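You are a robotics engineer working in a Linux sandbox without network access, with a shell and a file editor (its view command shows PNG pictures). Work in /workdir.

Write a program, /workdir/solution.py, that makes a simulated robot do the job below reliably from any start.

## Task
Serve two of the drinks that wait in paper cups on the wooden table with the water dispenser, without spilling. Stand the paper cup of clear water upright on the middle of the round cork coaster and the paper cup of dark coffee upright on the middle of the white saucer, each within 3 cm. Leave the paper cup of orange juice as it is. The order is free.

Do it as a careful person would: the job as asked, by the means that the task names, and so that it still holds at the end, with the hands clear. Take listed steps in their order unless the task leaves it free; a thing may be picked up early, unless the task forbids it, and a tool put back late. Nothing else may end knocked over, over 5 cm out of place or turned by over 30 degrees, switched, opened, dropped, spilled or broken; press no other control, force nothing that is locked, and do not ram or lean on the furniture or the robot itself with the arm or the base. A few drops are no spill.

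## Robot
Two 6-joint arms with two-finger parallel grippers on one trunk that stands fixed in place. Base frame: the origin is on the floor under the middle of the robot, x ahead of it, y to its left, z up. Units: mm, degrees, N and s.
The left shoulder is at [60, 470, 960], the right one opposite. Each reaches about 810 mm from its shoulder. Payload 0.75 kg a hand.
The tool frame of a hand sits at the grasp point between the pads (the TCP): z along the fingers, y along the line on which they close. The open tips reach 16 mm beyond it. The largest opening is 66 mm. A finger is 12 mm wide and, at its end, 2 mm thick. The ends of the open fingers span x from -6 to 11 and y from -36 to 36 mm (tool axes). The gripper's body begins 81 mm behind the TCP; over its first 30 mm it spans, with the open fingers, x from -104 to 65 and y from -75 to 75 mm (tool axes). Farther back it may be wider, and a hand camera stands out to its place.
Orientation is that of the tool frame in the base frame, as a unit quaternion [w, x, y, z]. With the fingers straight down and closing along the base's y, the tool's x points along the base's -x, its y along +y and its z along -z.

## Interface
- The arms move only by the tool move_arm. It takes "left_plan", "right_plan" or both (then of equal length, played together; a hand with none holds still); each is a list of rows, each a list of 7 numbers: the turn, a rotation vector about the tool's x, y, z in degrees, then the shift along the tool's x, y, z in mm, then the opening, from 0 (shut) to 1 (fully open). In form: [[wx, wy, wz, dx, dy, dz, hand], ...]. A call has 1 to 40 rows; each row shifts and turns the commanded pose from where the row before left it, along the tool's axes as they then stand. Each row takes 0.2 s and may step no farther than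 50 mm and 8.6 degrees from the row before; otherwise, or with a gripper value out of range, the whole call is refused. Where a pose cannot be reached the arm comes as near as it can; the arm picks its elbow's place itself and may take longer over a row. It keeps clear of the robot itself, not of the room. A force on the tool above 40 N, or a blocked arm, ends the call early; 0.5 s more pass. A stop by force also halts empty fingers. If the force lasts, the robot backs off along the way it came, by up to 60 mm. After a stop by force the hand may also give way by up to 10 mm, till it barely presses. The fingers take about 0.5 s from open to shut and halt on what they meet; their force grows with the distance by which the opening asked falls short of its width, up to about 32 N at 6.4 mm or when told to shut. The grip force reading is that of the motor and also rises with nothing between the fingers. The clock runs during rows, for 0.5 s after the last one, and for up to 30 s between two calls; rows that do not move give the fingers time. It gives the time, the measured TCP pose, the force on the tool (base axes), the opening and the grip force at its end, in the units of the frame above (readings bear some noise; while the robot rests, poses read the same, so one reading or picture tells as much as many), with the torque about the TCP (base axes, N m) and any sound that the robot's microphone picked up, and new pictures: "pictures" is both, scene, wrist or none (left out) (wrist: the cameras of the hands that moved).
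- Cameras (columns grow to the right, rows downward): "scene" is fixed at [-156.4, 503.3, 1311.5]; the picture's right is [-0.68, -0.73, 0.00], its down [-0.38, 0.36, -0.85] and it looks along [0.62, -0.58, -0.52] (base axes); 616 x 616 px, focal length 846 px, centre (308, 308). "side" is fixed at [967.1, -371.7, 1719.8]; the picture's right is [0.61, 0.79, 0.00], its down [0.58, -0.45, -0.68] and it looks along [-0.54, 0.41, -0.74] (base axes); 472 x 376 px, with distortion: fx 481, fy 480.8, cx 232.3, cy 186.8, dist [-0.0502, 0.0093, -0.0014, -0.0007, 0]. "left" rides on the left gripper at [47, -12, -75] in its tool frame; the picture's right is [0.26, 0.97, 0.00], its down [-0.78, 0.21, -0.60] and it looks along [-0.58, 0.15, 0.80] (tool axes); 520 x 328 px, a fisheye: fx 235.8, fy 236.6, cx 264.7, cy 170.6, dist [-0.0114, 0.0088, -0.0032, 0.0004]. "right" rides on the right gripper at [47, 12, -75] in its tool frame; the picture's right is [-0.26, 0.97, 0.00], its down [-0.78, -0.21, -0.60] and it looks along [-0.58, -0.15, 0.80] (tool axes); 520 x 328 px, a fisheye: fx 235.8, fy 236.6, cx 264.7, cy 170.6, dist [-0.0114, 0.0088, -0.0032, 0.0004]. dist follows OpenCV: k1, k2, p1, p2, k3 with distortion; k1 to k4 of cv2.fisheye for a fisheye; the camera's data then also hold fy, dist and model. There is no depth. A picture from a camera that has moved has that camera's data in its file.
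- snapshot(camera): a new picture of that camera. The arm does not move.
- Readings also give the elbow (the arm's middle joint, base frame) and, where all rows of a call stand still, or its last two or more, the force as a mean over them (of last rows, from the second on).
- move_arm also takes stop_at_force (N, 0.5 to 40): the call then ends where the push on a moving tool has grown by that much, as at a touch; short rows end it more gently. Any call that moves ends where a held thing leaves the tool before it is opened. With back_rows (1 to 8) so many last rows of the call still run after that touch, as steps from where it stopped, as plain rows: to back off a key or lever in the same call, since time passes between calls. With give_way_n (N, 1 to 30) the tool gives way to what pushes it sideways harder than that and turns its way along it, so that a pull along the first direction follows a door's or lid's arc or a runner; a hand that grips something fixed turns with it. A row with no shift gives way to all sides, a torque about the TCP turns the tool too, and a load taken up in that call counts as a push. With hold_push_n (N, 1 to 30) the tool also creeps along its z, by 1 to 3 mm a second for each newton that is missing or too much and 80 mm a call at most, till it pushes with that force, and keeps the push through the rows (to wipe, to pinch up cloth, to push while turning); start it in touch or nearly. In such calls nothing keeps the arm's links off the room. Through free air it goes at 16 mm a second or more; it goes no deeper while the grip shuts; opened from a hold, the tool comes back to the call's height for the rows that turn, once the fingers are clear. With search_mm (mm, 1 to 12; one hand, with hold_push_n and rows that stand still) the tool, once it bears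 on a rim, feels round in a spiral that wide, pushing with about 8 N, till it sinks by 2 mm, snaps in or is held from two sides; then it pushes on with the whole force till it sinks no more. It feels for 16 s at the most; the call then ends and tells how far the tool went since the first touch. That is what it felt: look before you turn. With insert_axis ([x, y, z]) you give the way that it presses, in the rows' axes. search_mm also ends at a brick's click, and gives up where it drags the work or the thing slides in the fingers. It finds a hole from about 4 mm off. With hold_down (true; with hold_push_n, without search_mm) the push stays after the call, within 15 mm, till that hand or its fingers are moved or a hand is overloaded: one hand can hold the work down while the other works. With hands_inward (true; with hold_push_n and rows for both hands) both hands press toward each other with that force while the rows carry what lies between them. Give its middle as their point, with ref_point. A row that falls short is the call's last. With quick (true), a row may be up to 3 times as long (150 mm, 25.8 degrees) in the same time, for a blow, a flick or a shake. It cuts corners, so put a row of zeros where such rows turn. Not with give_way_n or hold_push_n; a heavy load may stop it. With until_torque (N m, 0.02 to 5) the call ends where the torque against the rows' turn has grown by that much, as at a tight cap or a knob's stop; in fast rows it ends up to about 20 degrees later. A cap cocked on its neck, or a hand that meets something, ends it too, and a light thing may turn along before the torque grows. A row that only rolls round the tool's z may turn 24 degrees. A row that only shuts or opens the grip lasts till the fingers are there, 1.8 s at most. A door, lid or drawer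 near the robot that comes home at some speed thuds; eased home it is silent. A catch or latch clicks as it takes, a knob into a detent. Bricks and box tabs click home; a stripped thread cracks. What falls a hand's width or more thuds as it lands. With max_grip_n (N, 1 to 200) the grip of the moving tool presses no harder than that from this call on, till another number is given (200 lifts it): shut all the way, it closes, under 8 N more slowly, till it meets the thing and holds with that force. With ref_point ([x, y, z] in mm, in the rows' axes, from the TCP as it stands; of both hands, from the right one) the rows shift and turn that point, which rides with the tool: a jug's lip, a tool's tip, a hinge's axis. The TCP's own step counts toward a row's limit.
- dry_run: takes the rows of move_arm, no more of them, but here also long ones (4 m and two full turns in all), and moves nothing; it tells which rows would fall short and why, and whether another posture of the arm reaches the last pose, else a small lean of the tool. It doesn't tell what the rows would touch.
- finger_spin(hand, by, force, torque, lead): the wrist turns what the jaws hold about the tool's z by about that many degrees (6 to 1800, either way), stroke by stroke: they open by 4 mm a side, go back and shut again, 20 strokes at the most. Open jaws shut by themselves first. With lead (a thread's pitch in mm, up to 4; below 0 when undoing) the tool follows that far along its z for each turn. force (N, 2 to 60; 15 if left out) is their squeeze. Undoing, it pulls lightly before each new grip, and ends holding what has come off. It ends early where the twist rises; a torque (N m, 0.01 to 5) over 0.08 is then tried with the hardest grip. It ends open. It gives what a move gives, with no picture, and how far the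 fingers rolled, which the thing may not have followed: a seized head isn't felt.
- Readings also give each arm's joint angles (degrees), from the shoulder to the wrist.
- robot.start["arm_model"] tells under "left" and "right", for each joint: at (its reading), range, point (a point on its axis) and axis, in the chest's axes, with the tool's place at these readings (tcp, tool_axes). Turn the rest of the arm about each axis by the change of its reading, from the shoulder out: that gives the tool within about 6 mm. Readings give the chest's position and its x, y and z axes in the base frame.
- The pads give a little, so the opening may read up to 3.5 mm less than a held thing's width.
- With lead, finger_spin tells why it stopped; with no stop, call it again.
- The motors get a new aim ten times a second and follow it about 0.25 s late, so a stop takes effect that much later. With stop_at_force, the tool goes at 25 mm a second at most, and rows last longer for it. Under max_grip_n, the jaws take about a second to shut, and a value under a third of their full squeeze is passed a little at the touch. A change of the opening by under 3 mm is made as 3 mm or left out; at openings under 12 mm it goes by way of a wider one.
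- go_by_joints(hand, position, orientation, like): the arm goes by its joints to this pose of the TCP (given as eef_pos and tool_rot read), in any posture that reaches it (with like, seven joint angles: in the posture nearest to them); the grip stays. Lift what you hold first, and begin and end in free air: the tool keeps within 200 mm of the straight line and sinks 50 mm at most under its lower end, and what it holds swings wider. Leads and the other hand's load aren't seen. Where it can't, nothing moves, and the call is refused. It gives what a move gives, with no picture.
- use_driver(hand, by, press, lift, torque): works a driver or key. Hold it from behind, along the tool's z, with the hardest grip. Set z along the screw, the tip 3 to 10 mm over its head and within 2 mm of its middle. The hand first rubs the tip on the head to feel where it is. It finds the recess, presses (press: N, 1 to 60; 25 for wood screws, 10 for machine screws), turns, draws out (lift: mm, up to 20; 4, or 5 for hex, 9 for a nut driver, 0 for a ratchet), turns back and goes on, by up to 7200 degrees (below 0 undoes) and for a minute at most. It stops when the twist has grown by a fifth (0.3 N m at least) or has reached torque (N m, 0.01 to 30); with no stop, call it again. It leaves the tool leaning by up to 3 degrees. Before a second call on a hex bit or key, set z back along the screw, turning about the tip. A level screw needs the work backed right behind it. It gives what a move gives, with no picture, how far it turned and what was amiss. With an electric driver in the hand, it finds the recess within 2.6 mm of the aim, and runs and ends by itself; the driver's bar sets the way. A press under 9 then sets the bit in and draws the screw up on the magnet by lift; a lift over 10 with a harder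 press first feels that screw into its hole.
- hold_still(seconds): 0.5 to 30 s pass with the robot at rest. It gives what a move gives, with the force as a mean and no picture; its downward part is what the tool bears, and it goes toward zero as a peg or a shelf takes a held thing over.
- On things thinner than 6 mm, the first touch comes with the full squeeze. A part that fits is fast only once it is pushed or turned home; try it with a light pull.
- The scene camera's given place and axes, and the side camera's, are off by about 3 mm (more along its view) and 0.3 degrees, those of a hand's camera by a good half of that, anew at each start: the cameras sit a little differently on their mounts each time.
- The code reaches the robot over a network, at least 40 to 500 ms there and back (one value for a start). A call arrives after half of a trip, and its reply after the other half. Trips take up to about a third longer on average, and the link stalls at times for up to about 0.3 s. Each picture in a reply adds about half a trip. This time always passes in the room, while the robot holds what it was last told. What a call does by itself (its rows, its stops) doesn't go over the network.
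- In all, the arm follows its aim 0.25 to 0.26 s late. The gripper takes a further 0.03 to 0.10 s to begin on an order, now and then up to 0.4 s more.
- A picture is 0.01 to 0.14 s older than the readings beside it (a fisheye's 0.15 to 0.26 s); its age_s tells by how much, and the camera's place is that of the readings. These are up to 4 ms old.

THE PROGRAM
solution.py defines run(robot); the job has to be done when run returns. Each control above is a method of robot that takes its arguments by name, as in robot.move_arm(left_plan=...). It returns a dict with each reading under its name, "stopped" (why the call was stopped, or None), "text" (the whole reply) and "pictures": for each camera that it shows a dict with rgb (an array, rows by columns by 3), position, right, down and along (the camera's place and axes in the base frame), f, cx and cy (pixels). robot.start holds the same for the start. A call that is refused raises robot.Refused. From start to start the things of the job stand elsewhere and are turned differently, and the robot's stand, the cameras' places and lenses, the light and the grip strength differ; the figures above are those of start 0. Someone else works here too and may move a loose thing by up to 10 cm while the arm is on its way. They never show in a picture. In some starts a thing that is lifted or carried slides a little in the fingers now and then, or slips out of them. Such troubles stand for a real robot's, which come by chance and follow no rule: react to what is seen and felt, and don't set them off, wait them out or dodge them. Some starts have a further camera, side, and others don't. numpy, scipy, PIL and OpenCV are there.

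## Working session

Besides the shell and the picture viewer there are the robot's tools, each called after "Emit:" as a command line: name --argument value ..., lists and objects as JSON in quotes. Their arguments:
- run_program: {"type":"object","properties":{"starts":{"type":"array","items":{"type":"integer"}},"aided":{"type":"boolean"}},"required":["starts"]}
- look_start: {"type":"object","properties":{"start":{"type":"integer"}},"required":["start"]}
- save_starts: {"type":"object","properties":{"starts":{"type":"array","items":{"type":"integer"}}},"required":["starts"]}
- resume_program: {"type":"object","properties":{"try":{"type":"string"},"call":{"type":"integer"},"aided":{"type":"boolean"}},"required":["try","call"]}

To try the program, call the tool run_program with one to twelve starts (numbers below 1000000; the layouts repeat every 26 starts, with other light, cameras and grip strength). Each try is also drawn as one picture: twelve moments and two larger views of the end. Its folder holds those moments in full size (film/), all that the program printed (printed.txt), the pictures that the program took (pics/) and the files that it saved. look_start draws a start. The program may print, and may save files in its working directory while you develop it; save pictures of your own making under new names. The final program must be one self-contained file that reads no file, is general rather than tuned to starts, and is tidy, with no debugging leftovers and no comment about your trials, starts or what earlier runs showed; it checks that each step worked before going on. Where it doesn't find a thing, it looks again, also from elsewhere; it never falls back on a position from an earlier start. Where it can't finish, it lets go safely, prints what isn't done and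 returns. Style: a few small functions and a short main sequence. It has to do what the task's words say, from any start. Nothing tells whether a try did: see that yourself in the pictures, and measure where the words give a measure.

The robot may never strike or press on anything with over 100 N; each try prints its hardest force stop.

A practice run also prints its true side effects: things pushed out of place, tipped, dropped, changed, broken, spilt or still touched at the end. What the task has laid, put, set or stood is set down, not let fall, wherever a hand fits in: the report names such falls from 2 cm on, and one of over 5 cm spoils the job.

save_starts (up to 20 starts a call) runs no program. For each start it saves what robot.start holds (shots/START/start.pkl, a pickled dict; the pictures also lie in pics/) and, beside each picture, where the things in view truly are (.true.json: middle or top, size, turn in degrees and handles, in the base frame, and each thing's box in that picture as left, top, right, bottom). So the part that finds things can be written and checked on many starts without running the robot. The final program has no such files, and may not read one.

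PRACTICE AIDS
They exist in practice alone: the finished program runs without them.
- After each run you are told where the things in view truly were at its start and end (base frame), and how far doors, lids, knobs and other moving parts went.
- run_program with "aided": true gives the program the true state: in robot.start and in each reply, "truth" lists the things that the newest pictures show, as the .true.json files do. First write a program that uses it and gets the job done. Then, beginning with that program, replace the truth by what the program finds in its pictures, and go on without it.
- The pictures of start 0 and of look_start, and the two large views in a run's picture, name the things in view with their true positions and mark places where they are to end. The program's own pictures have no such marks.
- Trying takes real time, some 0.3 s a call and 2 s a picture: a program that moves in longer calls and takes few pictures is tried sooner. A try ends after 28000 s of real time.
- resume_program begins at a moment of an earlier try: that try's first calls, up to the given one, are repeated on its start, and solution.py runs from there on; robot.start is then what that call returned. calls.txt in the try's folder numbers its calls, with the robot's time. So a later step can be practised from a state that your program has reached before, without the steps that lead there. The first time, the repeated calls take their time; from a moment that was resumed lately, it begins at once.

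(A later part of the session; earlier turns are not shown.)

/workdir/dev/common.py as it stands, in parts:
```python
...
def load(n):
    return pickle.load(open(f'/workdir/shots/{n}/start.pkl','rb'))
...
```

```bash
cd /workdir; python3 dev/digest.py runs/011_start{32,43,41,47,45}; echo; awk '/^PLAN/{n++} n==2' runs/011_start32/log.txt | grep -v "^  look\|^    sauc" | sed 's/  */ /g; s/F \[[^]]*\]//' | cut -c1-330 | sed -n '12,62p'
```

```text
== runs/011_start32 Moving the coffee: the cup does not come down. | The coffee is not on the saucer. | The water is on the coaster.
   PLAN [water, right, 38, [378.8, 6.4], coffee, left, 50, [278.1, 120.8]] unseen set
      disc 0.45 seen-guess [ 3.8 2.8 -2.9] seen-foot [ 1.8 3.2 -34.9] guess-foot [ 1.9 -1.6 -32. ]
     fits [0.7, 0.73, 0.69, 0.73, 0.53, 0.54] match min 0.87 slid [0.75, 0.25, 0.5, 0.25, 0.0, 0.25, 1.0, 1.5] open [48] tilt 2
   PLAN [coffee, left, 50, [277.4, 121.8]] unseen set
      disc 0.49 seen-guess [0.7 6. 2. ] seen-foot [ -7.4 2. -34.9] guess-foot [-13.1 -0.1 -36.9]
     ! #140 t168.2 L  ["left hand out of reach, approached as far as the arm can: row 3 (row 3: the arm would meet the robot's body; short by 5.0 mm and 0.0 degrees)"]
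     ! #141 t169.2 L  ["left hand out of reach, approached as far as the arm can: row 2 (row 2: the arm would meet the robot's body; short by 3.0 mm and 0.0 degrees)"]
     ! #142 t170.4 L  ["left hand out of reach, approached as far as the arm can: row 3 (row 3: the arm would meet the robot's body; short by 6.0 mm and 0.0 degrees)"]
     fits [0.86, 0.85, 0.82, 0.73, 0.74, 0.59] match min 0.75 slid [0.5, 0.75, 0.5, 0.75, 0.5, 0.25, 0.5, 0.25, 0.5, 0.25] open [48] tilt 7
   PLAN None unseen set
== runs/011_start43 Moving the water: the right arm was stopped in row 3 (right hand): the force on the tool passed its limit at 40 N (the readings are from after the stop); the commanded pose is now the measured one. | Not done: can't find the water
   PLAN [coffee, left, 38, [327.2, 115.6], water, right, 38, [ 537.5, -101.3]] unseen set
      disc 0.50 seen-guess [-4.4 6.2 -0.2] seen-foot [ 2.2 5. -37.9] guess-foot [ -0. -2.2 -37.8]
     fits [0.8, 0.74, 0.73, 0.87, 0.69, 0.52] match min 0.79 slid [1.0, 1.25, 1.0, 0.75, 1.75, 3.5] open [48] tilt 2
   PLAN [water, right, 38, [ 537.6, -101.5]] unseen set
     ! #88 t137.0 R 1 stopped in row 3 (right hand): the force on the tool passed its limit at 40 N (the readings are from after the stop); the commanded pose is now the measured one 
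     fits [0.67, 0.7, 0.68, 0.75, 0.62, 0.62] match min 0.91 slid [2.75, 2.0, 2.25] open [48] tilt 1
   PLAN [water, right, 38, [ 537.8, -101.4]] unseen set
      disc 0.35 seen-guess [ 3.6 2.7 -2.5] seen-foot [ 1.3 3.9 -33.9] guess-foot [ 0. -0.4 -31.4]
     fits [0.69, 0.71, 0.67, 0.73, 0.59, 0.59] match min 0.12 slid [2.5, 1.75, 2.25, -0.5, -1.0, -1.5, -1.0, -1.75, -0.25, 3.0, 24.75] open [44, 46, 48, 49] tilt 83
   PLAN None unseen {water}
== runs/011_start41 The coffee is on the saucer. | The water is on the coaster.
   PLAN [coffee, left, 38, [510., 240.], water, left, 44, [484.5, -43.3], coffee, left, 38, [375.8, 63.1]] unseen set
     fits [0.78, 0.75, 0.7, 0.84, 0.71, 0.49] match min 0.85 slid [-6.0, -5.75, -14.5, -14.75, -15.0, -15.25, -14.5, -13.5] open [50] tilt 6
   PLAN [water, left, 44, [486.4, -46.2], coffee, left, 38, [377.9, 62.9]] unseen set
      disc 0.29 seen-guess [ 5.7 -3. -3.1] seen-foot [ -3.2 4.7 -38.7] guess-foot [ -4.5 11. -35.6]
     fits [0.76, 0.73, 0.7, 0.82, 0.64, 0.52] match min 0.56 slid [1.0, 1.25, -6.5, -6.75, -7.0, -6.75, -6.5, -6.25, -5.25] open [47, 50] tilt 3
   PLAN [coffee, left, 38, [379. , 66.6]] unseen set
      disc 0.44 seen-guess [-4.6 5.1 0.5] seen-foot [ 2.1 4.8 -44.5] guess-foot [ 0.8 -1.9 -45. ]
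     fits [0.78, 0.74, 0.73, 0.79, 0.72, 0.52] match min 0.81 slid [1.0, 1.25, 1.0, 0.75, 1.0, 1.25, 1.5, 2.5] open [48, 49] tilt 2
   PLAN [] unseen set
== runs/011_start47 The coffee is on the saucer. | The water is on the coaster.
   PLAN [water, right, 38, [442.9, -93.1], coffee, left, 38, [340.1, 46. ]] unseen set
      disc 0.48 seen-guess [ 0.3 6.5 -1.4] seen-foot [ -4.1 4.1 -40. ] guess-foot [ 0.4 -0.6 -38.6]
     fits [0.64, 0.69, 0.66, 0.76, 0.67, 0.6] match min 0.85 slid [0.75, 0.5, 0.75, 1.0, 1.25, 0.75, 0.5, 1.75] open [48] tilt 3
   PLAN [coffee, left, 38, [338.6, 46.2]] unseen set
      disc 0.47 seen-guess [ 9.5 2.4 -1.4] seen-foot [ 5.4 -6.3 -46.5] guess-foot [ -1.9 0.2 -45.1]
     fits [0.81, 0.78, 0.77, 0.76, 0.67, 0.54] match min 0.78 slid [0.5, 0.75, 1.0, 0.75, 0.5, 0.75, 1.0, 1.25, 2.5] open [48] tilt 1
   PLAN [] unseen set
== runs/011_start45 The coffee is on the saucer. | The water is on the coaster.
   PLAN [water, left, 50, [507.4, -22.9], coffee, left, 38, [395.9, 130. ]] unseen set
      disc 0.37 seen-guess [-0.4 0.8 -4.2] seen-foot [ 0.4 -0.1 -48.8] guess-foot [ 0.1 -0.9 -44.6]
     fits [0.81, 0.8, 0.74, 0.73, 0.73, 0.58] match min 0.64 slid [1.75, 1.25, 1.5, 1.75, 1.5, 1.25, 2.25, 4.0] open [48, 49] tilt 2
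   PLAN [coffee, left, 38, [396. , 130.1]] unseen set
      disc 0.51 seen-guess [ 7.8 -0.3 -1.1] seen-foot [ 4.5 -7.6 -42.8] guess-foot [ -0.8 -1.9 -41.7]
     fits [0.79, 0.79, 0.73, 0.74, 0.74, 0.54] match min 0.84 slid [0.75, 1.5, 1.75, 2.0, 5.5] open [48] tilt 1
   PLAN [] unseen set

#76 t107.3 L 3 rows d [0.7 4.8 0. ] at [360.8 182.1 818.6] open 66.0 0.1  j456 [ 0.3 -11.9 -8.7] 
#77 t108.9 L 5 rows d [-0.7 1.2 24.5] at [373.4 173. 798.7] open 66.0 0.0  j456 [ -0.4 -13.3 -8.1] 
#78 cup fit 0.74 foot-tcp [ 14.6 -0.2 -45.4] lean [-2.2 -4.4]
#79 t110.8 L 4 rows d [ 1.1 -0.3 17. ] at [381.5 166.4 786.6] open 66.0 0.1  j456 [ 0. -14.9 -7.9] 
#80 cup fit 0.59 foot-tcp [ 5.8 0.3 -35. ] lean [-1.3 -4.7]
#81 t116.4 L 20 rows d [0. 0. 0.] at [383.1 165.3 787. ] open 48.7 4.0  j456 [ 0.2 -14.9 -8.2] 
 TRUE paper cup [398.0, 180.0, 790.0] tilt 0
#82#83 t118.9 L 9 rows d [-21.9 3. -24.5] at [381.9 166.8 807.6] open 47.7 4.4  j456 [ 0.6 -9.5 -8.7] 
 TRUE paper cup [396.0, 180.0, 811.0] tilt 0
#84 hold match 0.88 slid 0.50 open 47.7 place [398.9 190.2 771.1]
#85 t120.7 L 5 rows d [-7.9 1.1 -8.8] at [380.4 167.6 817.1] open 47.7 4.3  j456 [ 1.3 -6.9 -9.1] 
 TRUE paper cup [394.0, 181.0, 821.0] tilt 1
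#86 TRUE paper cup [395.0, 181.0, 821.0] tilt 1
 hold match 0.80 slid 0.75 open 47.7 place [397.5 191. 780.9]
#87 t124.9 L 17 rows d [ 2.4 -69.1 -10.7] at [323.3 131.5 821.4] open 47.7 4.5  j456 [-0.6 -8.2 -7.3] 
 TRUE paper cup [339.0, 144.0, 825.0] tilt 0
#88 hold match 0.82 slid 0.50 open 47.7 place [343.7 152. 784.9]
#91 t130.8 L 17 rows d [ 0.3 -73.6 -9.4] at [255.7 103.5 823.1] open 47.7 4.7  j456 [-0.1 -9.6 -7.6] 
 TRUE paper cup [273.0, 114.0, 826.0] tilt 1
#92 hold match 0.75 slid 0.75 open 47.7 place [279.3 120.3 786.9]
#95 TRUE paper cup [272.0, 114.0, 826.0] tilt 1
 hold match 0.75 slid 0.75 open 47.7 place [279.3 120.3 786.9]
 disc 0.49 seen-guess [0.7 6. 2. ] seen-foot [ -7.4 2. -34.9] guess-foot [-13.1 -0.1 -36.9]
#96 t134.6 L 4 rows d [0.8 5.6 0. ] at [258.2 105.1 823.1] open 47.7 4.5  j456 [-1.1 -9.7 -6.8] 
 TRUE paper cup [275.0, 116.0, 827.0] tilt 1
#97 hold match 0.76 slid 0.75 open 47.7 place [276.1 119.8 784.9]
#98 t136.4 L 5 rows d [ 9.9 -1.4 11.1] at [260.2 102.1 819.3] open 47.7 4.0  j456 [ -1.2 -12.9 -6.8] 
 TRUE paper cup [278.0, 113.0, 823.0] tilt 2
#99 hold match 0.77 slid 0.50 open 47.7 place [278.1 116.8 780.8]
#100 t138.2 L 5 rows d [10.9 -1.8 6.9] at [259.1 105.2 806.9] open 47.7 5.0  j456 [ -1.2 -15.6 -6.9] 
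 TRUE paper cup [277.0, 117.0, 810.0] tilt 2
#101 hold match 0.86 slid 0.50 open 47.7 place [276.9 120. 768.4]
#102 t139.7 L 4 rows d [ 3.5 -1.3 3.5] at [259.2 105.6 802.1] open 47.7 4.2  j456 [ -0.5 -16.6 -7.4] 
 TRUE paper cup [278.0, 117.0, 806.0] tilt 2
#103 TRUE paper cup [278.0, 117.0, 805.0] tilt 2
 hold match 0.89 slid 0.25 open 47.7 place [277. 120.4 763.4]
#104 t141.1 L 3 rows d [ 1.9 -1.4 2.2] at [258.9 106.3 798.1] open 47.7 4.7  j456 [ -0.3 -17.2 -7.5] 
 TRUE paper cup [277.0, 118.0, 801.0] tilt 2
#105 hold match 0.91 slid 0.25 open 47.7 place [276.7 121.1 759.4]
#106 t142.5 L 3 rows d [ 1.3 -1.4 2.7] at [257.3 106.1 795.7] open 47.7 4.2  j456 [ 0.2 -17.4 -7.8] 
 TRUE paper cup [276.0, 118.0, 799.0] tilt 1
#107 hold match 0.91 slid 0.50 open 47.7 place [275.2 120.8 757.2]
#108 t143.9 L 3 rows d [1.1 0.2 3.1] at [257.2 106. 795.6] open 47.7 4.8  j456 [ 0.2 -17.5 -7.8] 
 TRUE paper cup [276.0, 118.0, 799.0] tilt 2
#109 hold match 0.91 slid 0.50 open 47.7 place [275.1 120.7 757.1]
#110 t145.4 L 3 rows d [1.1 0.3 3.1] at [257.2 106. 795.5] open 47.7 4.7  j456 [ 0.2 -17.5 -7.8] 
#111 hold match 0.91 slid 0.50 open 47.7 place [275.1 120.7 757. ]
#112 t146.8 L 3 rows d [1.1 0.3 3.1] at [257.1 106. 795.4] open 47.7 4.4  j456 [ 0.2 -17.5 -7.8] 
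#113 hold match 0.91 slid 0.50 open 47.7 place [275. 120.7 756.9]
#114 t148.2 L 3 rows d [1.1 0.4 3.1] at [257. 106. 795.3] open 47.7 4.2  j456 [ 0.2 -17.5 -7.8] 
#115 hold match 0.91 slid 0.50 open 47.7 place [274.9 120.7 756.8]
```

```bash
cd /workdir; awk '/^PLAN/{n++} n==3' runs/011_start43/log.txt | grep -v "^  look\|^    sauc" | sed 's/  */ /g' | cut -c1-200 | sed -n '1,70p'
```

```text
PLAN [Move(cup='water', hand='right', pitch=38.0, to=array([ 537.8, -101.4]))] unseen set()
#96 t157.5 R 23 rows d [-166.4 284. 141.7] at [471.9 -48.6 939.6] open 65.9 0.1 F [-11.1 -10.3 1.2] j456 [-0.8 10.6 0.9] 
#97 t160.3 R 10 rows d [49.9 -0. 39. ] at [473.7 -43.6 882.2] open 65.9 0.0 F [0.2 0.9 5.6] j456 [-2.7 1.2 2.8] 
#100 cup fit 0.69 foot-tcp [ 149.3 -14.8 -132.5] lean [ 1.9 -0.8]
#101 t165.9 R 9 rows d [-11.2 -12.2 56.3] at [514.8 -19. 850.2] open 65.9 0.0 F [-13.5 -12.5 2.9] j456 [-0.4 6.9 1.2] 
#102 cup fit 0.71 foot-tcp [ 100.6 -0.4 -100.9] lean [ 1.5 -0.6]
#103 t168.8 R 7 rows d [-6.4 -0.2 38.4] at [539.1 4.3 829.9] open 65.9 0.1 F [-13.4 -14.5 3.1] j456 [-0.2 10.6 0.9] 
#106 cup fit 0.67 foot-tcp [ 65.3 1. -80.6] lean [ 1.3 -0.5]
#107 t173.8 R 6 rows d [-0.3 1. 33.2] at [558. 22.9 807.3] open 65.9 0.1 F [-16.8 -18.3 4.9] j456 [-0.5 13.1 1.2] 
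#108 cup fit 0.73 foot-tcp [ 38.4 1.2 -58.5] lean [ 1. -0.9]
#109 t176.2 R 5 rows d [-0.8 1.2 21.4] at [569.9 34.4 794.6] open 65.9 0.0 F [-20.2 -19.6 4.9] j456 [-0.9 16.3 1.6] 
#110 cup fit 0.59 foot-tcp [ 21.5 1.9 -45.2] lean [ 2.2 -0.8]
#111 t178.3 R 3 rows d [0. 1.9 0. ] at [569.2 36.4 794.5] open 65.9 0.0 F [-7.4 -8.8 4.2] j456 [-1.3 16.4 2.1] 
#112 t180.1 R 5 rows d [-0.4 -0.1 21.1] at [580.8 48.1 780.8] open 65.9 0.0 F [-22.4 -24.1 6.8] j456 [-1.3 20.7 2.2] 
#113 cup fit 0.59 foot-tcp [ 3.7 0.4 -31.7] lean [ 1.5 -0.9]
#114 t186.2 R 20 rows d [0. 0. 0.] at [580.6 49.3 780.9] open 48.7 4.0 F [2.1 0.4 3. ] j456 [-0.1 20.6 1. ] 
 TRUE paper cup [579.0, 55.0, 790.0] tilt 0
#115#116 t189.1 R 6 rows d [-15.4 0.3 -12.7] at [577.3 45.8 778.3] open 47.9 4.0 F [ 5. 6.2 -5.7] j456 [-0.2 22.3 1.1] 
 TRUE paper cup [577.0, 53.0, 790.0] tilt 0
#117 hold match 0.95 slid 2.50 open 47.9 place [568.1 51. 749.9]
#118 t191.7 R 7 rows d [-15.5 0.3 -12.8] at [575.9 44.4 785.8] open 47.7 4.1 F [ 17.9 18.5 -12.1] j456 [-0.2 24.5 1.1] 
 TRUE paper cup [576.0, 51.0, 797.0] tilt 0
#119 hold match 0.89 slid 1.75 open 47.7 place [566.7 49.6 756.6]
#120 t193.9 R 5 rows d [-10.3 0.2 -8.5] at [576.5 44.7 797.9] open 47.7 3.9 F [ 19.8 20.9 -11.7] j456 [-0.2 25.8 1.1] 
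 TRUE paper cup [576.0, 52.0, 810.0] tilt 0
#121 hold match 0.89 slid 2.25 open 47.7 place [567.3 49.9 769.2]
#122 t198.8 R 18 rows d [ 37.4 -45.7 -46.3] at [563.3 -26.7 805.9] open 48.6 5.3 F [18. 17. -9.9] j456 [ 0.8 11.3 0.2] 
 TRUE paper cup [560.0, -22.0, 803.0] tilt 33
#123 hold match 0.30 slid -0.50 open 48.6 place [554.5 -20.9 774.5]
#126 t206.1 R 19 rows d [ 40. -53. -49.7] at [ 546.5 -107.4 813.8] open 48.6 5.5 F [ 15. 10.5 -10.4] j456 [ 2.4 0.9 -1.8] 
 TRUE paper cup [544.0, -104.0, 811.0] tilt 33
#127 hold match 0.27 slid -1.00 open 48.6 place [ 538.2 -100.9 781.9]
#130 hold match 0.35 slid -1.50 open 48.6 place [ 538.2 -100.9 781.4]
 disc 0.35 seen-guess [ 3.6 2.7 -2.5] seen-foot [ 1.3 3.9 -33.9] guess-foot [ 0. -0.4 -31.4]
#131 t210.8 R 3 rows d [-1.9 2.7 2.4] at [ 547.1 -107.9 815.1] open 48.6 5.5 F [-4.3 -3.5 -7.4] j456 [ 3.2 0.9 -2.5] 
 TRUE paper cup [544.0, -104.0, 812.0] tilt 33
#132 TRUE paper cup [545.0, -104.0, 813.0] tilt 33
 hold match 0.37 slid -1.00 open 48.6 place [ 537.5 -105.7 785.7]
#133 t213.2 R 6 rows d [11.9 -0.2 9.8] at [ 549.9 -104.2 820.3] open 48.6 5.6 F [-6.4 -5.6 5. ] j456 [ 2.4 -0.6 -1.6] 
 TRUE paper cup [547.0, -100.0, 817.0] tilt 35
#134 hold match 0.29 slid -1.75 open 48.6 place [ 540.3 -102. 790.1]
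#135 t215.7 R 6 rows d [16.8 -1.6 8.1] at [ 549.5 -104.6 806.7] open 48.6 5.3 F [1.3 1.6 3.7] j456 [-0.9 -3.4 1.7] 
 TRUE paper cup [546.0, -100.0, 804.0] tilt 35
#136 hold match 0.33 slid -1.75 open 48.6 place [ 539.9 -102.4 776.5]
#137 t217.9 R 5 rows d [10.1 -1.4 3.3] at [ 549.4 -105. 804.9] open 48.7 5.1 F [1.8 3.5 8. ] j456 [-2. -5.4 2.7] 
 TRUE paper cup [546.0, -100.0, 802.0] tilt 35
#138 hold match 0.30 slid -0.25 open 48.7 place [ 539.8 -102.8 776.2]
#139 t220.2 R 5 rows d [ 9.8 -1.1 3.4] at [ 546.5 -108.3 795.6] open 48.4 4.7 F [2.4 4.7 7.1] j456 [-2.2 -7.3 2.8] 
 TRUE paper cup [541.0, -105.0, 801.0] tilt 44 | coaster [543.0, -101.0, 753.0] tilt 0
#140 TRUE paper cup [541.0, -105.0, 801.0] tilt 45
 hold match 0.28 slid 3.00 open 48.4 place [ 536.9 -106.1 770.2]
#141 t222.7 R 4 rows d [ 4.3 -0.1 4.4] at [ 544.3 -111.1 781.6] open 46.3 4.0 F [-5.1 -4.9 7.4] j456 [ 0.8 -7.7 0.1] 
 TRUE paper cup [529.0, -115.0, 790.0] tilt 75 | coaster [547.0, -99.0, 753.0] tilt 0
#142 hold match 0.12 slid 24.75 open 46.3 place [ 534.7 -108.9 777.9]
#143 t224.9 R 5 rows d [ 5.7 0.8 10. ] at [ 547.6 -109.3 773.3] open 44.4 3.5 F [-9.3 -8.4 9.9] j456 [-0.6 -8.1 1.8] 
 TRUE paper cup [529.0, -115.0, 785.0] tilt 83 | coaster [551.0, -96.0, 753.0] tilt 0
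#144 hold match 0.12 slid 24.75 open 44.4 place [ 538. -107.1 769.6]
#145 t228.2 R 5 rows d [0. 0. 0.] at [ 547.5 -109. 773.2] open 65.9 0.0 F [ 1.2 3.4 -1.8] j456 [-1.7 -8.1 2.9] 
#146 t229.7 R 4 rows d [-7.7 0.1 -6.4] at [ 547.2 -109.9 772.7] open 65.9 0.1 F [-0.7 -2.3 -2.8] j456 [-0.1 -7.8 0.9] 
#147 t235.3 R 24 rows d [ 4.8 -0.1 -184.2] at [ 433.3 -193.3 884.5] open 65.9 0.0 F [11.1 6.9 -7.9] j456 [-0.3 -7.4 1.1] 
 TRUE paper cup [447.0, -176.0, 848.0] tilt 49
#148 t236.9 R 4 rows d [-38.4 0.7 -31.6] at [ 431.6 -196.4 929.6] open 65.9 0.0 F [ -0.2 0. -11. ] j456 [0.5 2.7 0.4] 
 TRUE paper cup [445.0, -179.0, 893.0] tilt 48
#149 t239.0 R 0 rows d [0. 0. 0.] at [ 421.2 -404.8 964.5] open 65.9 0.1 F [-0.6 -0.5 -8.7] j456 [ 0.1 63.3 -0.1] 
 TRUE paper cup [413.0, -406.0, 923.0] tilt 8
#155 t246.2 L 0 rows d [0. 0. 0.] at [446.9 249.1 974. ] open 65.9 0.1 F [-15.2 8.5 -5.4] j456 [-0.1 67.7 0. ] 
 TRUE paper cup [414.0, -407.0, 926.0] tilt 9
 juice [599.1 415.6] 0.69;
#159 t250.9 L 0 rows d [0. 0. 0.] at [393.2 75.7 972.8] open 65.9 0.0 F [-14. 17.4 -6.5] j456 [ 0.1 74.6 -0.1] 
 TRUE paper cup [415.0, -407.0, 927.0] tilt 9
```

```bash
cd /workdir; awk '/^PLAN/{n++} n==2' runs/011_start43/log.txt | grep -v "^  look\|^    sauc" | sed 's/  */ /g' | cut -c1-200 | tail -32; python3 - <<'EOF'
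import cv2,glob,numpy as np,pickle,sys
C=pickle.load(open('runs/011_start43/log.pkl','rb'))
print(C[122][2]['text'][-500:])
ims=[C[i][2]['pictures']['right']['rgb'] for i in (113,115,121,123,127,136)]
ims=[(255*(i[:,:,::-1]/255.)**0.7).astype(np.uint8) for i in ims]
sc=[cv2.resize((255*(C[i][2]['pictures'][c]['rgb'][:,:,::-1]/255.)**0.7).astype(np.uint8),(520,460)) for i,c in ((124,'scene'),(125,'side'),(128,'scene'))]
cv2.imwrite('view/m.png',np.vstack([np.hstack(ims[:3]),np.hstack(ims[3:]),np.hstack(sc)]))
EOF
```

```text
 TRUE water dispenser [946.0, -18.0, 933.0] tilt 0
#67 cup fit 0.70 foot-tcp [ 99.7 -0.8 -100.7] lean [ 1.4 -0.6]
#68 t108.7 R 7 rows d [-6. -0.5 37.5] at [543.9 7.1 829.6] open 65.9 0.1 F [-15.9 -15.1 3.9] j456 [ 1. 11.2 -0.1] 
#71 cup fit 0.68 foot-tcp [ 64.9 1.3 -80.6] lean [ 1.2 -0.5]
#72 t113.7 R 6 rows d [-0. 1.3 33. ] at [561.6 24. 806.9] open 65.9 0.0 F [-16.6 -15.7 5.9] j456 [ 0.6 14.3 0.2] 
#73 cup fit 0.75 foot-tcp [ 39.7 2.2 -58. ] lean [ 0.8 -0.8]
#74 t115.8 R 3 rows d [0. 2.2 0. ] at [561.9 24.5 807.1] open 65.9 0.0 F [-13.5 -15.3 5.3] j456 [ 0. 14.2 0.8] 
#75 t117.1 R 3 rows d [0. 2.1 0. ] at [560.4 26.2 807.7] open 65.9 0.0 F [-16.5 -18.2 4.8] j456 [-0.7 14.2 1.7] 
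#76 t118.9 R 5 rows d [-1. -0.3 22.1] at [572.2 39.3 793.5] open 65.9 0.0 F [-21. -20.3 6.1] j456 [-0.9 17.5 2. ] 
#77 cup fit 0.62 foot-tcp [ 21.1 -1. -44.5] lean [ 0.1 -0.6]
#78 t121.4 R 5 rows d [-1.2 -1. 21.1] at [583.4 51.1 780.5] open 65.9 0.0 F [-24.8 -23.1 6.5] j456 [-0.5 22.1 1.4] 
#79 cup fit 0.62 foot-tcp [ 4.8 -1.2 -31.9] lean [-0.4 -0.3]
#80 t127.7 R 20 rows d [0. 0. 0.] at [584.3 51.2 780.6] open 48.2 4.2 F [-13.7 -15. 5.5] j456 [-0.5 22.1 1.4] 
 TRUE paper cup [583.0, 58.0, 790.0] tilt 0
#81#82 t130.4 R 7 rows d [-15.5 0.2 -12.6] at [582.1 49.3 778.3] open 48.2 3.9 F [3.8 4.8 0. ] j456 [-0.7 23.6 1.5] 
 TRUE paper cup [582.0, 57.0, 790.0] tilt 0
#83 TRUE paper cup [582.0, 56.0, 790.0] tilt 0
 hold match 0.96 slid 2.75 open 48.2 place [573.8 55.8 750.4]
#84 t132.8 R 6 rows d [-15.2 0.2 -12.3] at [579.9 46.9 783.3] open 47.5 4.1 F [ 15.2 15.8 -11.9] j456 [-0.4 25.9 1.4] 
 TRUE paper cup [580.0, 54.0, 795.0] tilt 0
#85 hold match 0.92 slid 2.00 open 47.5 place [571.6 53.4 754.7]
#86 t135.2 R 6 rows d [-11.9 0.2 -9.7] at [580.4 47.4 798.2] open 47.5 4.0 F [ 13.6 14.1 -11.7] j456 [-0.5 27.5 1.4] 
 TRUE paper cup [581.0, 55.0, 810.0] tilt 1
#87 hold match 0.91 slid 2.25 open 47.5 place [572.1 53.9 769.9]
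#88 t137.0 R 18 rows d [ 39.5 -45.7 -49.3] at [579.4 46.6 799.8] open 47.5 4.0 F [-6.3 -7.1 0.9] j456 [-0.3 27.2 1.2] stopped in row 3 (right hand): the force on the tool passed its limit at 40 N (the
 TRUE paper cup [580.0, 54.0, 811.0] tilt 1
#89 t139.4 R 6 rows d [0. 0. 0.] at [577.1 43.8 780. ] open 65.9 0.0 F [24.9 24.7 -9.7] j456 [-0.9 18.6 1.5] 
 TRUE paper cup [580.0, 54.0, 790.0] tilt 0
#90 t141.0 R 4 rows d [-7.8 0.1 -6.3] at [577.3 44.7 789.6] open 65.9 0.0 F [ 18.3 19.4 -10.1] j456 [-0.5 19.3 1.3] 
#91 t146.1 R 22 rows d [ 3.5 -0. -173.2] at [482.9 -49.8 907.3] open 65.9 0.1 F [11.5 12.9 -5.4] j456 [-1.2 7. 2.1] 
#92 t147.7 R 4 rows d [-26. 0.4 -21.2] at [480.3 -52.5 935.7] open 65.9 0.0 F [-1.5 -0.4 -9.5] j456 [-0.6 11.8 1.5] 
#93 t149.7 R 0 rows d [0. 0. 0.] at [ 426.2 -404. 968.4] open 65.9 0.1 F [13.5 3.3 -1. ] j456 [ 0. 63. -0.2] 
_eef_pos: [563.3, -26.7, 805.9]
right_tool_rot: [0.369, -0.317, 0.862, 0.145]
right_contact_force: [18.0, 17.0, -9.9]
right_wrist_torque: [-0.32, 0.28, 0.04]
right_opening: 48.6
right_finger_force: 5.3
right_joint angles: [41.3, 51.1, 0.0, 70.9, 0.8, 11.3, 0.2]
right_elbow: [262.9, -290.9, 1101.9]
right joints allow a turn about the tool's z of: [180.0, -180.0]
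chest position: [-0.1, -0.0, 959.7]
chest axes: [[1.0, 0.0, 0.0], [0.0, 1.0, 0.0], [0.0, 0.0, 1.0]]
stops so far: 1, the hardest at 40 N
```

View /workdir/view/m.png

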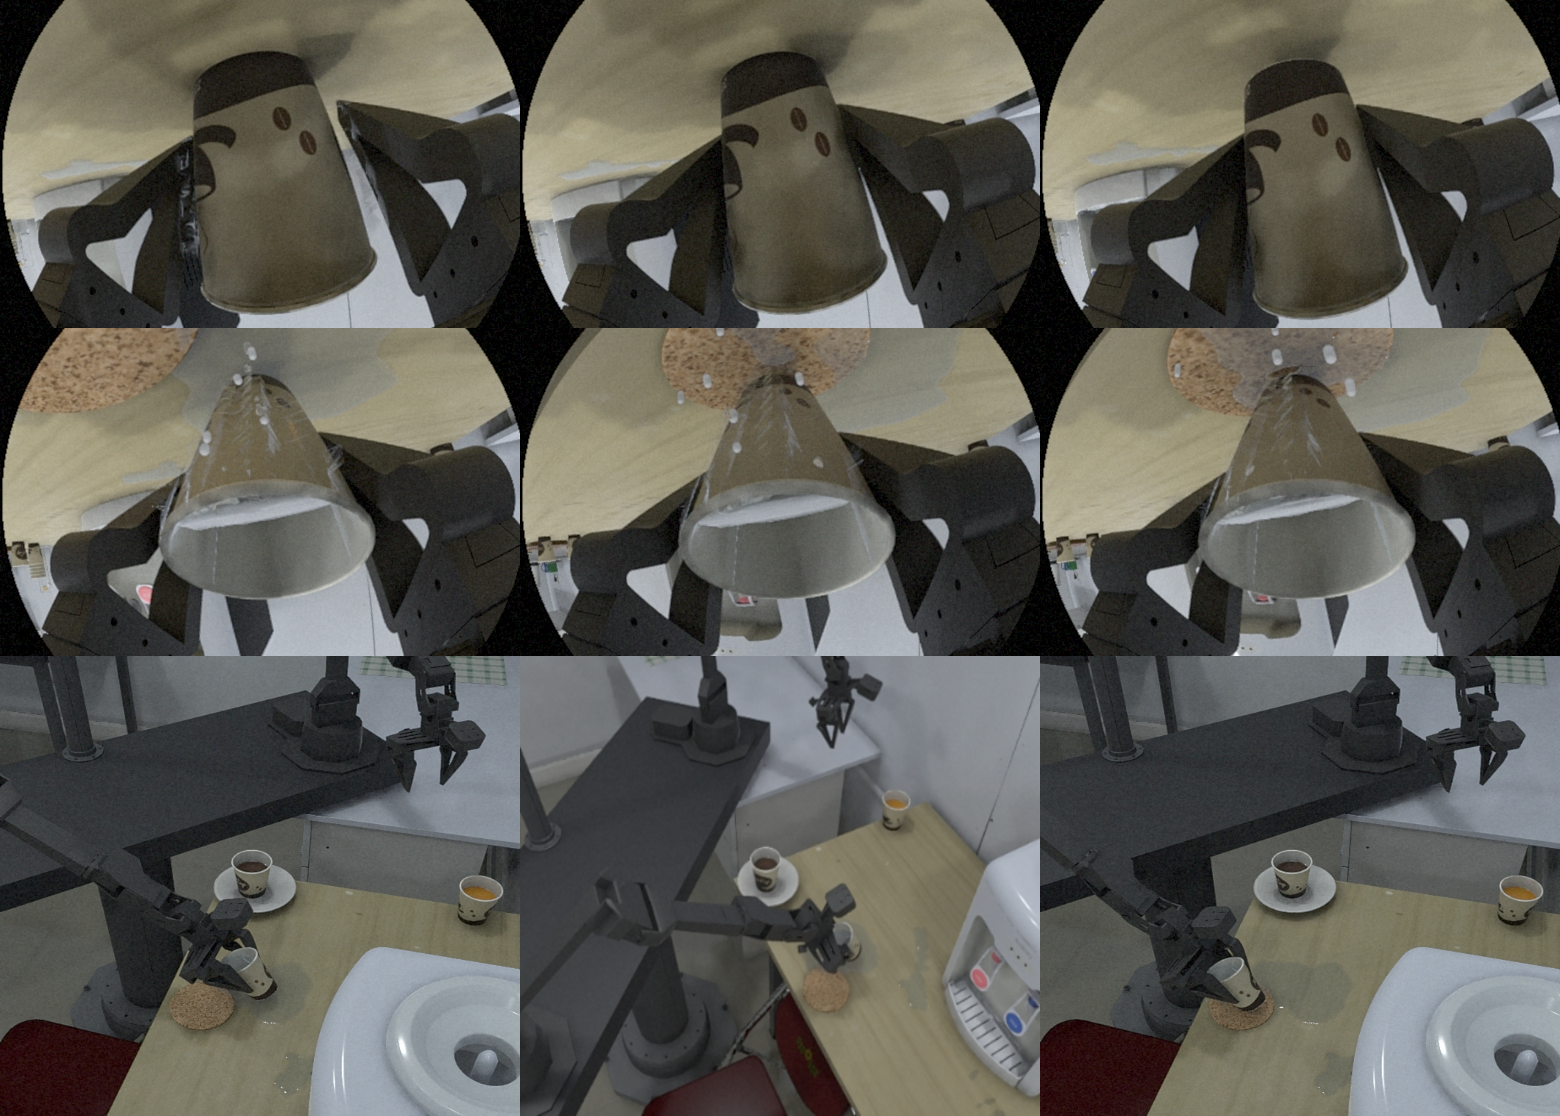

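```bash
cd /workdir/dev; cat > t_disc.py <<'EOF'
import sys,re,pickle,numpy as np
np.set_printoptions(suppress=True,precision=1,linewidth=170)
def vec(s): return np.array([float(x) for x in s.replace(',',' ').split()])
R=[]
for d in sys.argv[1:]:
    cup=None;discs={};hand=None
    for l in open(d+'/log.txt'):
        l=re.sub(' +',' ',l)
        m=re.match(r"PLAN \[Move\(cup='(\w+)', hand='(\w+)', pitch=(\d+)",l)
        if m: name,hand,pitch=m.groups()
        for k in('saucer','coaster'):
            for m in re.findall(k+r' \[([^\]]*)\] tilt',l): discs[k]=vec(m)
        for m in re.findall(r'paper cup \[([^\]]*)\] tilt',l):
            if vec(m)[2]>800: cup=vec(m)
        m=re.search(r'disc ([\d.]+) seen-guess \[([^\]]*)\] seen-foot \[([^\]]*)\] guess-foot \[([^\]]*)\]',l)
        if m:
            k='saucer' if name=='coffee' else 'coaster'; g=np.r_[discs[k][:2],750]; t=g-cup+[0,0,40]
            f=g[:2]-[60,470 if hand=='left' else -470]; f/=np.linalg.norm(f); M=np.array([[f[0],f[1],0],[-f[1],f[0],0],[0,0,1]])
            R.append((k,d[-9:],hand[0],pitch,float(m[1]),M@(vec(m[3])-t),M@(vec(m[4])-t)))
for k in('saucer','coaster'):
    r=[x for x in R if x[0]==k]
    for x in r: print(*x[:5],'wrist err',x[5],'reckon err',x[6])
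    for i,n in((5,'wrist'),(6,'reckon')): e=np.array([x[i] for x in r]); print('  ',n,'mean',e.mean(0),'sd',e.std(0))
EOF
python3 t_disc.py ../runs/011_*; python3 - <<'EOF'
import pickle,glob,numpy as np
rows=[]
for f in glob.glob('/workdir/runs/0{09,11}_*/log.pkl'.replace('{09,11}','[01][19]')):
    for nm,k,r in pickle.load(open(f,'rb')):
        if nm=='move_arm':
            h='left' if 'left_plan' in k else 'right'
            rows.append((r[h+'_joint angles'][3],np.linalg.norm(r[h+'_contact_force']),np.hypot(r[h+'_eef_pos'][0]-60,abs(r[h+'_eef_pos'][1]-(470 if h=='left' else -470)))))
rows=np.array(rows)
for a in range(35,100,5):
    m=(rows[:,0]>=a)&(rows[:,0]<a+5)
    if m.any(): print('elbow',a,m.sum(),'F max %.0f'%rows[m,1].max(),'r',rows[m,2].min().round(),rows[m,2].max().round())
EOF
grep -h "TRUE paper" ../runs/011_start47/log.txt | tail -3;  awk '/^PLAN/{n++} n<=2' ../runs/011_start41/log.txt | grep -v "look\|    sauc\|cup fit" | sed 's/  */ /g; s/F \[.*//' | grep -A42 "20 rows d \[0" | cut -c1-110 | awk 'NR<22 || (NR>44 && NR<70)'
```

```text
saucer 1_start32 l 50 0.49 wrist err [-2.1 -1.6  1.1] reckon err [-3.1 -7.6 -0.9]
saucer 1_start39 l 38 0.54 wrist err [ 4.7 -5.3  0.5] reckon err [ -3.1 -11.4   1.9]
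saucer 1_start40 l 38 0.47 wrist err [3.3 2.1 0.4] reckon err [-0.7 -1.8  1.1]
saucer 1_start41 l 38 0.44 wrist err [5.1 1.2 1.5] reckon err [ 9.5 -4.   1. ]
saucer 1_start42 l 38 0.54 wrist err [ 4.  -0.   0.8] reckon err [-3.6  0.  -0.9]
saucer 1_start43 l 38 0.5 wrist err [ 1.1 -1.9  1.1] reckon err [ 5.4 -8.   1.2]
saucer 1_start44 l 38 0.51 wrist err [ 4.9  3.4 -1.4] reckon err [ 1.3  0.8 -2.8]
saucer 1_start45 l 38 0.51 wrist err [9.3 1.3 0.2] reckon err [1.5 1.6 1.3]
saucer 1_start46 l 38 0.52 wrist err [ 4.1 -0.1  0.9] reckon err [-2.9 -7.   0.5]
saucer 1_start47 l 38 0.47 wrist err [11.3 -3.3 -1.5] reckon err [ 1.9 -5.9 -0.1]
saucer 1_start48 l 38 0.51 wrist err [ 7.  -0.8 -2. ] reckon err [ 1.7 -9.  -0.5]
saucer 1_start49 l 38 0.51 wrist err [ 5.2  1.8 -0.9] reckon err [ 2.2 -2.6  0.1]
   wrist mean [ 4.8 -0.3  0.1] sd [3.3 2.4 1.1]
   reckon mean [ 0.8 -4.6  0.2] sd [3.7 4.  1.2]
coaster 1_start32 r 38 0.45 wrist err [ 4.5  0.8 -2.9] reckon err [ 0.6 -1.9  0. ]
coaster 1_start39 l 38 0.54 wrist err [10.   0.1 -4.5] reckon err [ 4.7 -8.4  2.7]
coaster 1_start40 r 38 0.41 wrist err [ 7.  -1.4 -5.3] reckon err [ 3.2 -3.2 -2. ]
coaster 1_start41 l 44 0.29 wrist err [ 5.2 -2.  -2.7] reckon err [-0.4  1.   0.4]
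coaster 1_start42 r 38 0.5 wrist err [ 4.4  1.4 -2.5] reckon err [-0.5  1.6  1. ]
coaster 1_start43 r 38 0.35 wrist err [  1.8  -1.5 -12.9] reckon err [ -1.9  -4.1 -10.4]
coaster 1_start44 r 38 0.47 wrist err [ 4.6 -3.4 -4.2] reckon err [ 2.3 -7.6 -1. ]
coaster 1_start45 l 50 0.37 wrist err [ 4.5  1.8 -3.8] reckon err [4.9 1.  0.4]
coaster 1_start46 r 38 0.46 wrist err [ 5.5 -0.1 -1.9] reckon err [-1.7 -2.1  0.1]
coaster 1_start47 r 38 0.48 wrist err [-0.  3. -1.] reckon err [-0.1 -3.5  0.4]
coaster 1_start48 l 44 0.48 wrist err [-2.4 -2.3 -0.1] reckon err [ 5.4 -3.3 -0.2]
coaster 1_start49 l 38 0.41 wrist err [ 4.7 -0.3 -1.4] reckon err [ 4.9 -1.4  1.5]
   wrist mean [ 4.1 -0.3 -3.6] sd [3.1 1.8 3.2]
   reckon mean [ 1.8 -2.7 -0.6] sd [2.7 3.  3.2]
elbow 35 37 F max 35 r 733.0 748.0
elbow 40 5 F max 34 r 729.0 735.0
elbow 45 8 F max 36 r 721.0 730.0
elbow 50 21 F max 33 r 711.0 723.0
elbow 55 8 F max 28 r 692.0 711.0
elbow 60 47 F max 30 r 669.0 705.0
elbow 65 47 F max 26 r 518.0 696.0
elbow 70 69 F max 28 r 650.0 682.0
elbow 75 51 F max 26 r 624.0 669.0
elbow 80 44 F max 25 r 614.0 657.0
elbow 85 71 F max 24 r 599.0 641.0
elbow 90 29 F max 24 r 447.0 621.0
elbow 95 30 F max 19 r 416.0 599.0
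        TRUE paper cup [341.0, 31.0, 797.0] tilt 1
        TRUE paper cup [342.0, 30.0, 796.0] tilt 0
        TRUE paper cup [342.0, 29.0, 796.0] tilt 0
#26 t42.7 L 20 rows d [0. 0. 0.] at [472.9 195.9 778.6] open 49.4 3.5 
 TRUE paper cup [480.0, 201.0, 790.0] tilt 0
#27#28 t45.5 L 7 rows d [-15.4 0.1 -12.8] at [471.6 197.5 784.1] open 49.8 4.1 
 TRUE paper cup [477.0, 203.0, 790.0] tilt 0
#29 hold match 0.97 slid -6.00 open 49.8 place [474. 205.6 749.5]
#30 t47.9 L 7 rows d [-15.8 0.1 -13.1] at [472.5 196.6 804.9] open 49.6 4.1 
 TRUE paper cup [478.0, 202.0, 811.0] tilt 0
#31 hold match 0.94 slid -5.75 open 49.6 place [474.9 204.7 770.5]
#32 t51.4 L 13 rows d [-7.7 48.9 9.8] at [505.1 230.6 812.9] open 50.0 5.1 
 TRUE paper cup [509.0, 237.0, 811.0] tilt 5
#33 hold match 0.85 slid -14.50 open 50.0 place [506.8 238.9 769.8]
#36 t55.1 L 4 rows d [ 7.3 -0.1 6. ] at [506.1 230.4 806.5] open 50.0 5.1 
 TRUE paper cup [510.0, 237.0, 805.0] tilt 5
#37 hold match 0.87 slid -14.75 open 50.0 place [507.8 238.7 763.1]
#38 t57.0 L 4 rows d [ 4.8 -0.3 2.7] at [506.9 230.2 803.6] open 50.0 4.4 
 TRUE paper cup [511.0, 237.0, 802.0] tilt 5
#39 hold match 0.86 slid -15.00 open 50.0 place [508.6 238.5 760. ]
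#40 t58.5 L 3 rows d [ 3.9 -0.5 0.9] at [507.5 230.3 801.4] open 50.0 4.4 
 TRUE paper cup [512.0, 237.0, 799.0] tilt 5
#41 hold match 0.87 slid -15.25 open 50.0 place [509.2 238.6 757.5]
#42 t60.1 L 3 rows d [ 3.7 -0.9 0.2] at [507.3 230.6 799.9] open 50.0 5.2 
#77 t111.8 L 20 rows d [0. 0. 0.] at [587.9 66.3 778.4] open 48.3 4.0 
 TRUE paper cup [594.0, 68.0, 790.0] tilt 0
#78#79 t114.6 L 7 rows d [-14. 0.5 -14.3] at [585.1 68.3 776.9] open 47.2 4.4 
 TRUE paper cup [592.0, 70.0, 790.0] tilt 0
#80 hold match 0.93 slid 1.00 open 47.2 place [587.7 69.3 749.5]
#81 t117.0 L 7 rows d [-14.3 0.5 -14.6] at [584. 69.2 790. ] open 47.2 4.7 
 TRUE paper cup [591.0, 70.0, 803.0] tilt 1
#82 hold match 0.87 slid 1.00 open 47.2 place [586.6 70.2 762.6]
#83 t118.8 L 4 rows d [-5.2 0.2 -5.3] at [584. 69. 796.7] open 47.2 5.0 
 TRUE paper cup [591.0, 70.0, 810.0] tilt 1
#84 hold match 0.82 slid 1.25 open 47.2 place [586.6 70. 769.6]
#85 t123.3 L 18 rows d [ -3.6 -76.5 1. ] at [536.8 14.5 798.7] open 47.2 4.8 
 TRUE paper cup [543.0, 14.0, 812.0] tilt 1
#86 hold match 0.80 slid 1.25 open 47.2 place [539.5 15.2 771.6]
#89 t130.1 L 19 rows d [ -8.7 -80.6 5.9] at [487.7 -50. 820.5] open 49.6 3.9 
 TRUE paper cup [493.0, -51.0, 825.0] tilt 2
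#90 hold match 0.58 slid -6.50 open 49.6 place [490.5 -49.6 785.6]
#93 hold match 0.58 slid -6.50 open 49.6 place [490.5 -49.6 785.6]
 disc 0.29 seen-guess [ 5.7 -3. -3.1] seen-foot [ -3.2 4.7 -38.7] guess-foot [ -4.5 11. -35.6]
#94 t134.1 L 3 rows d [-0.5 -4. 0.4] at [485.2 -53.9 822.3] open 49.6 4.0 
 TRUE paper cup [491.0, -55.0, 827.0] tilt 3
#95 hold match 0.56 slid -6.50 open 49.6 place [486.7 -47.2 790.5]
#96 t136.2 L 6 rows d [12.8 -0.4 13.1] at [484.7 -53.7 804.6] open 49.6 3.8 
 TRUE paper cup [490.0, -55.0, 809.0] tilt 2
#97 hold match 0.65 slid -6.75 open 49.6 place [486.2 -47. 772.6]
```

```bash
cd /workdir; ls; ls dev; wc -l dev/*.py; cat solution.py
```

```text
dev
pics
runs
shots
solution.py
start0
view
__pycache__
common.py
devlog.py
digest.py
exp.py
exp2.py
find.pkl
fit0.py
p1_vision.py
p2_world.py
p3_plan.py
p4_act.py
stub.py
t_disc.py
t_find.py
t_juice.py
t_plan.py
t_rep.py
t_touch.py
   34 dev/common.py
   31 dev/devlog.py
   20 dev/digest.py
   70 dev/exp.py
   54 dev/exp2.py
   72 dev/fit0.py
  227 dev/p1_vision.py
   68 dev/p2_world.py
  109 dev/p3_plan.py
  290 dev/p4_act.py
    6 dev/stub.py
   23 dev/t_disc.py
   20 dev/t_find.py
   32 dev/t_juice.py
   18 dev/t_plan.py
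   14 dev/t_rep.py
   13 dev/t_touch.py
 1101 total
import sys; sys.path.append('/workdir/dev')
import p4_act, devlog
def run(robot):
    spy = devlog.Spy(robot)
    try: p4_act.run(spy)
    finally: spy.save()
```

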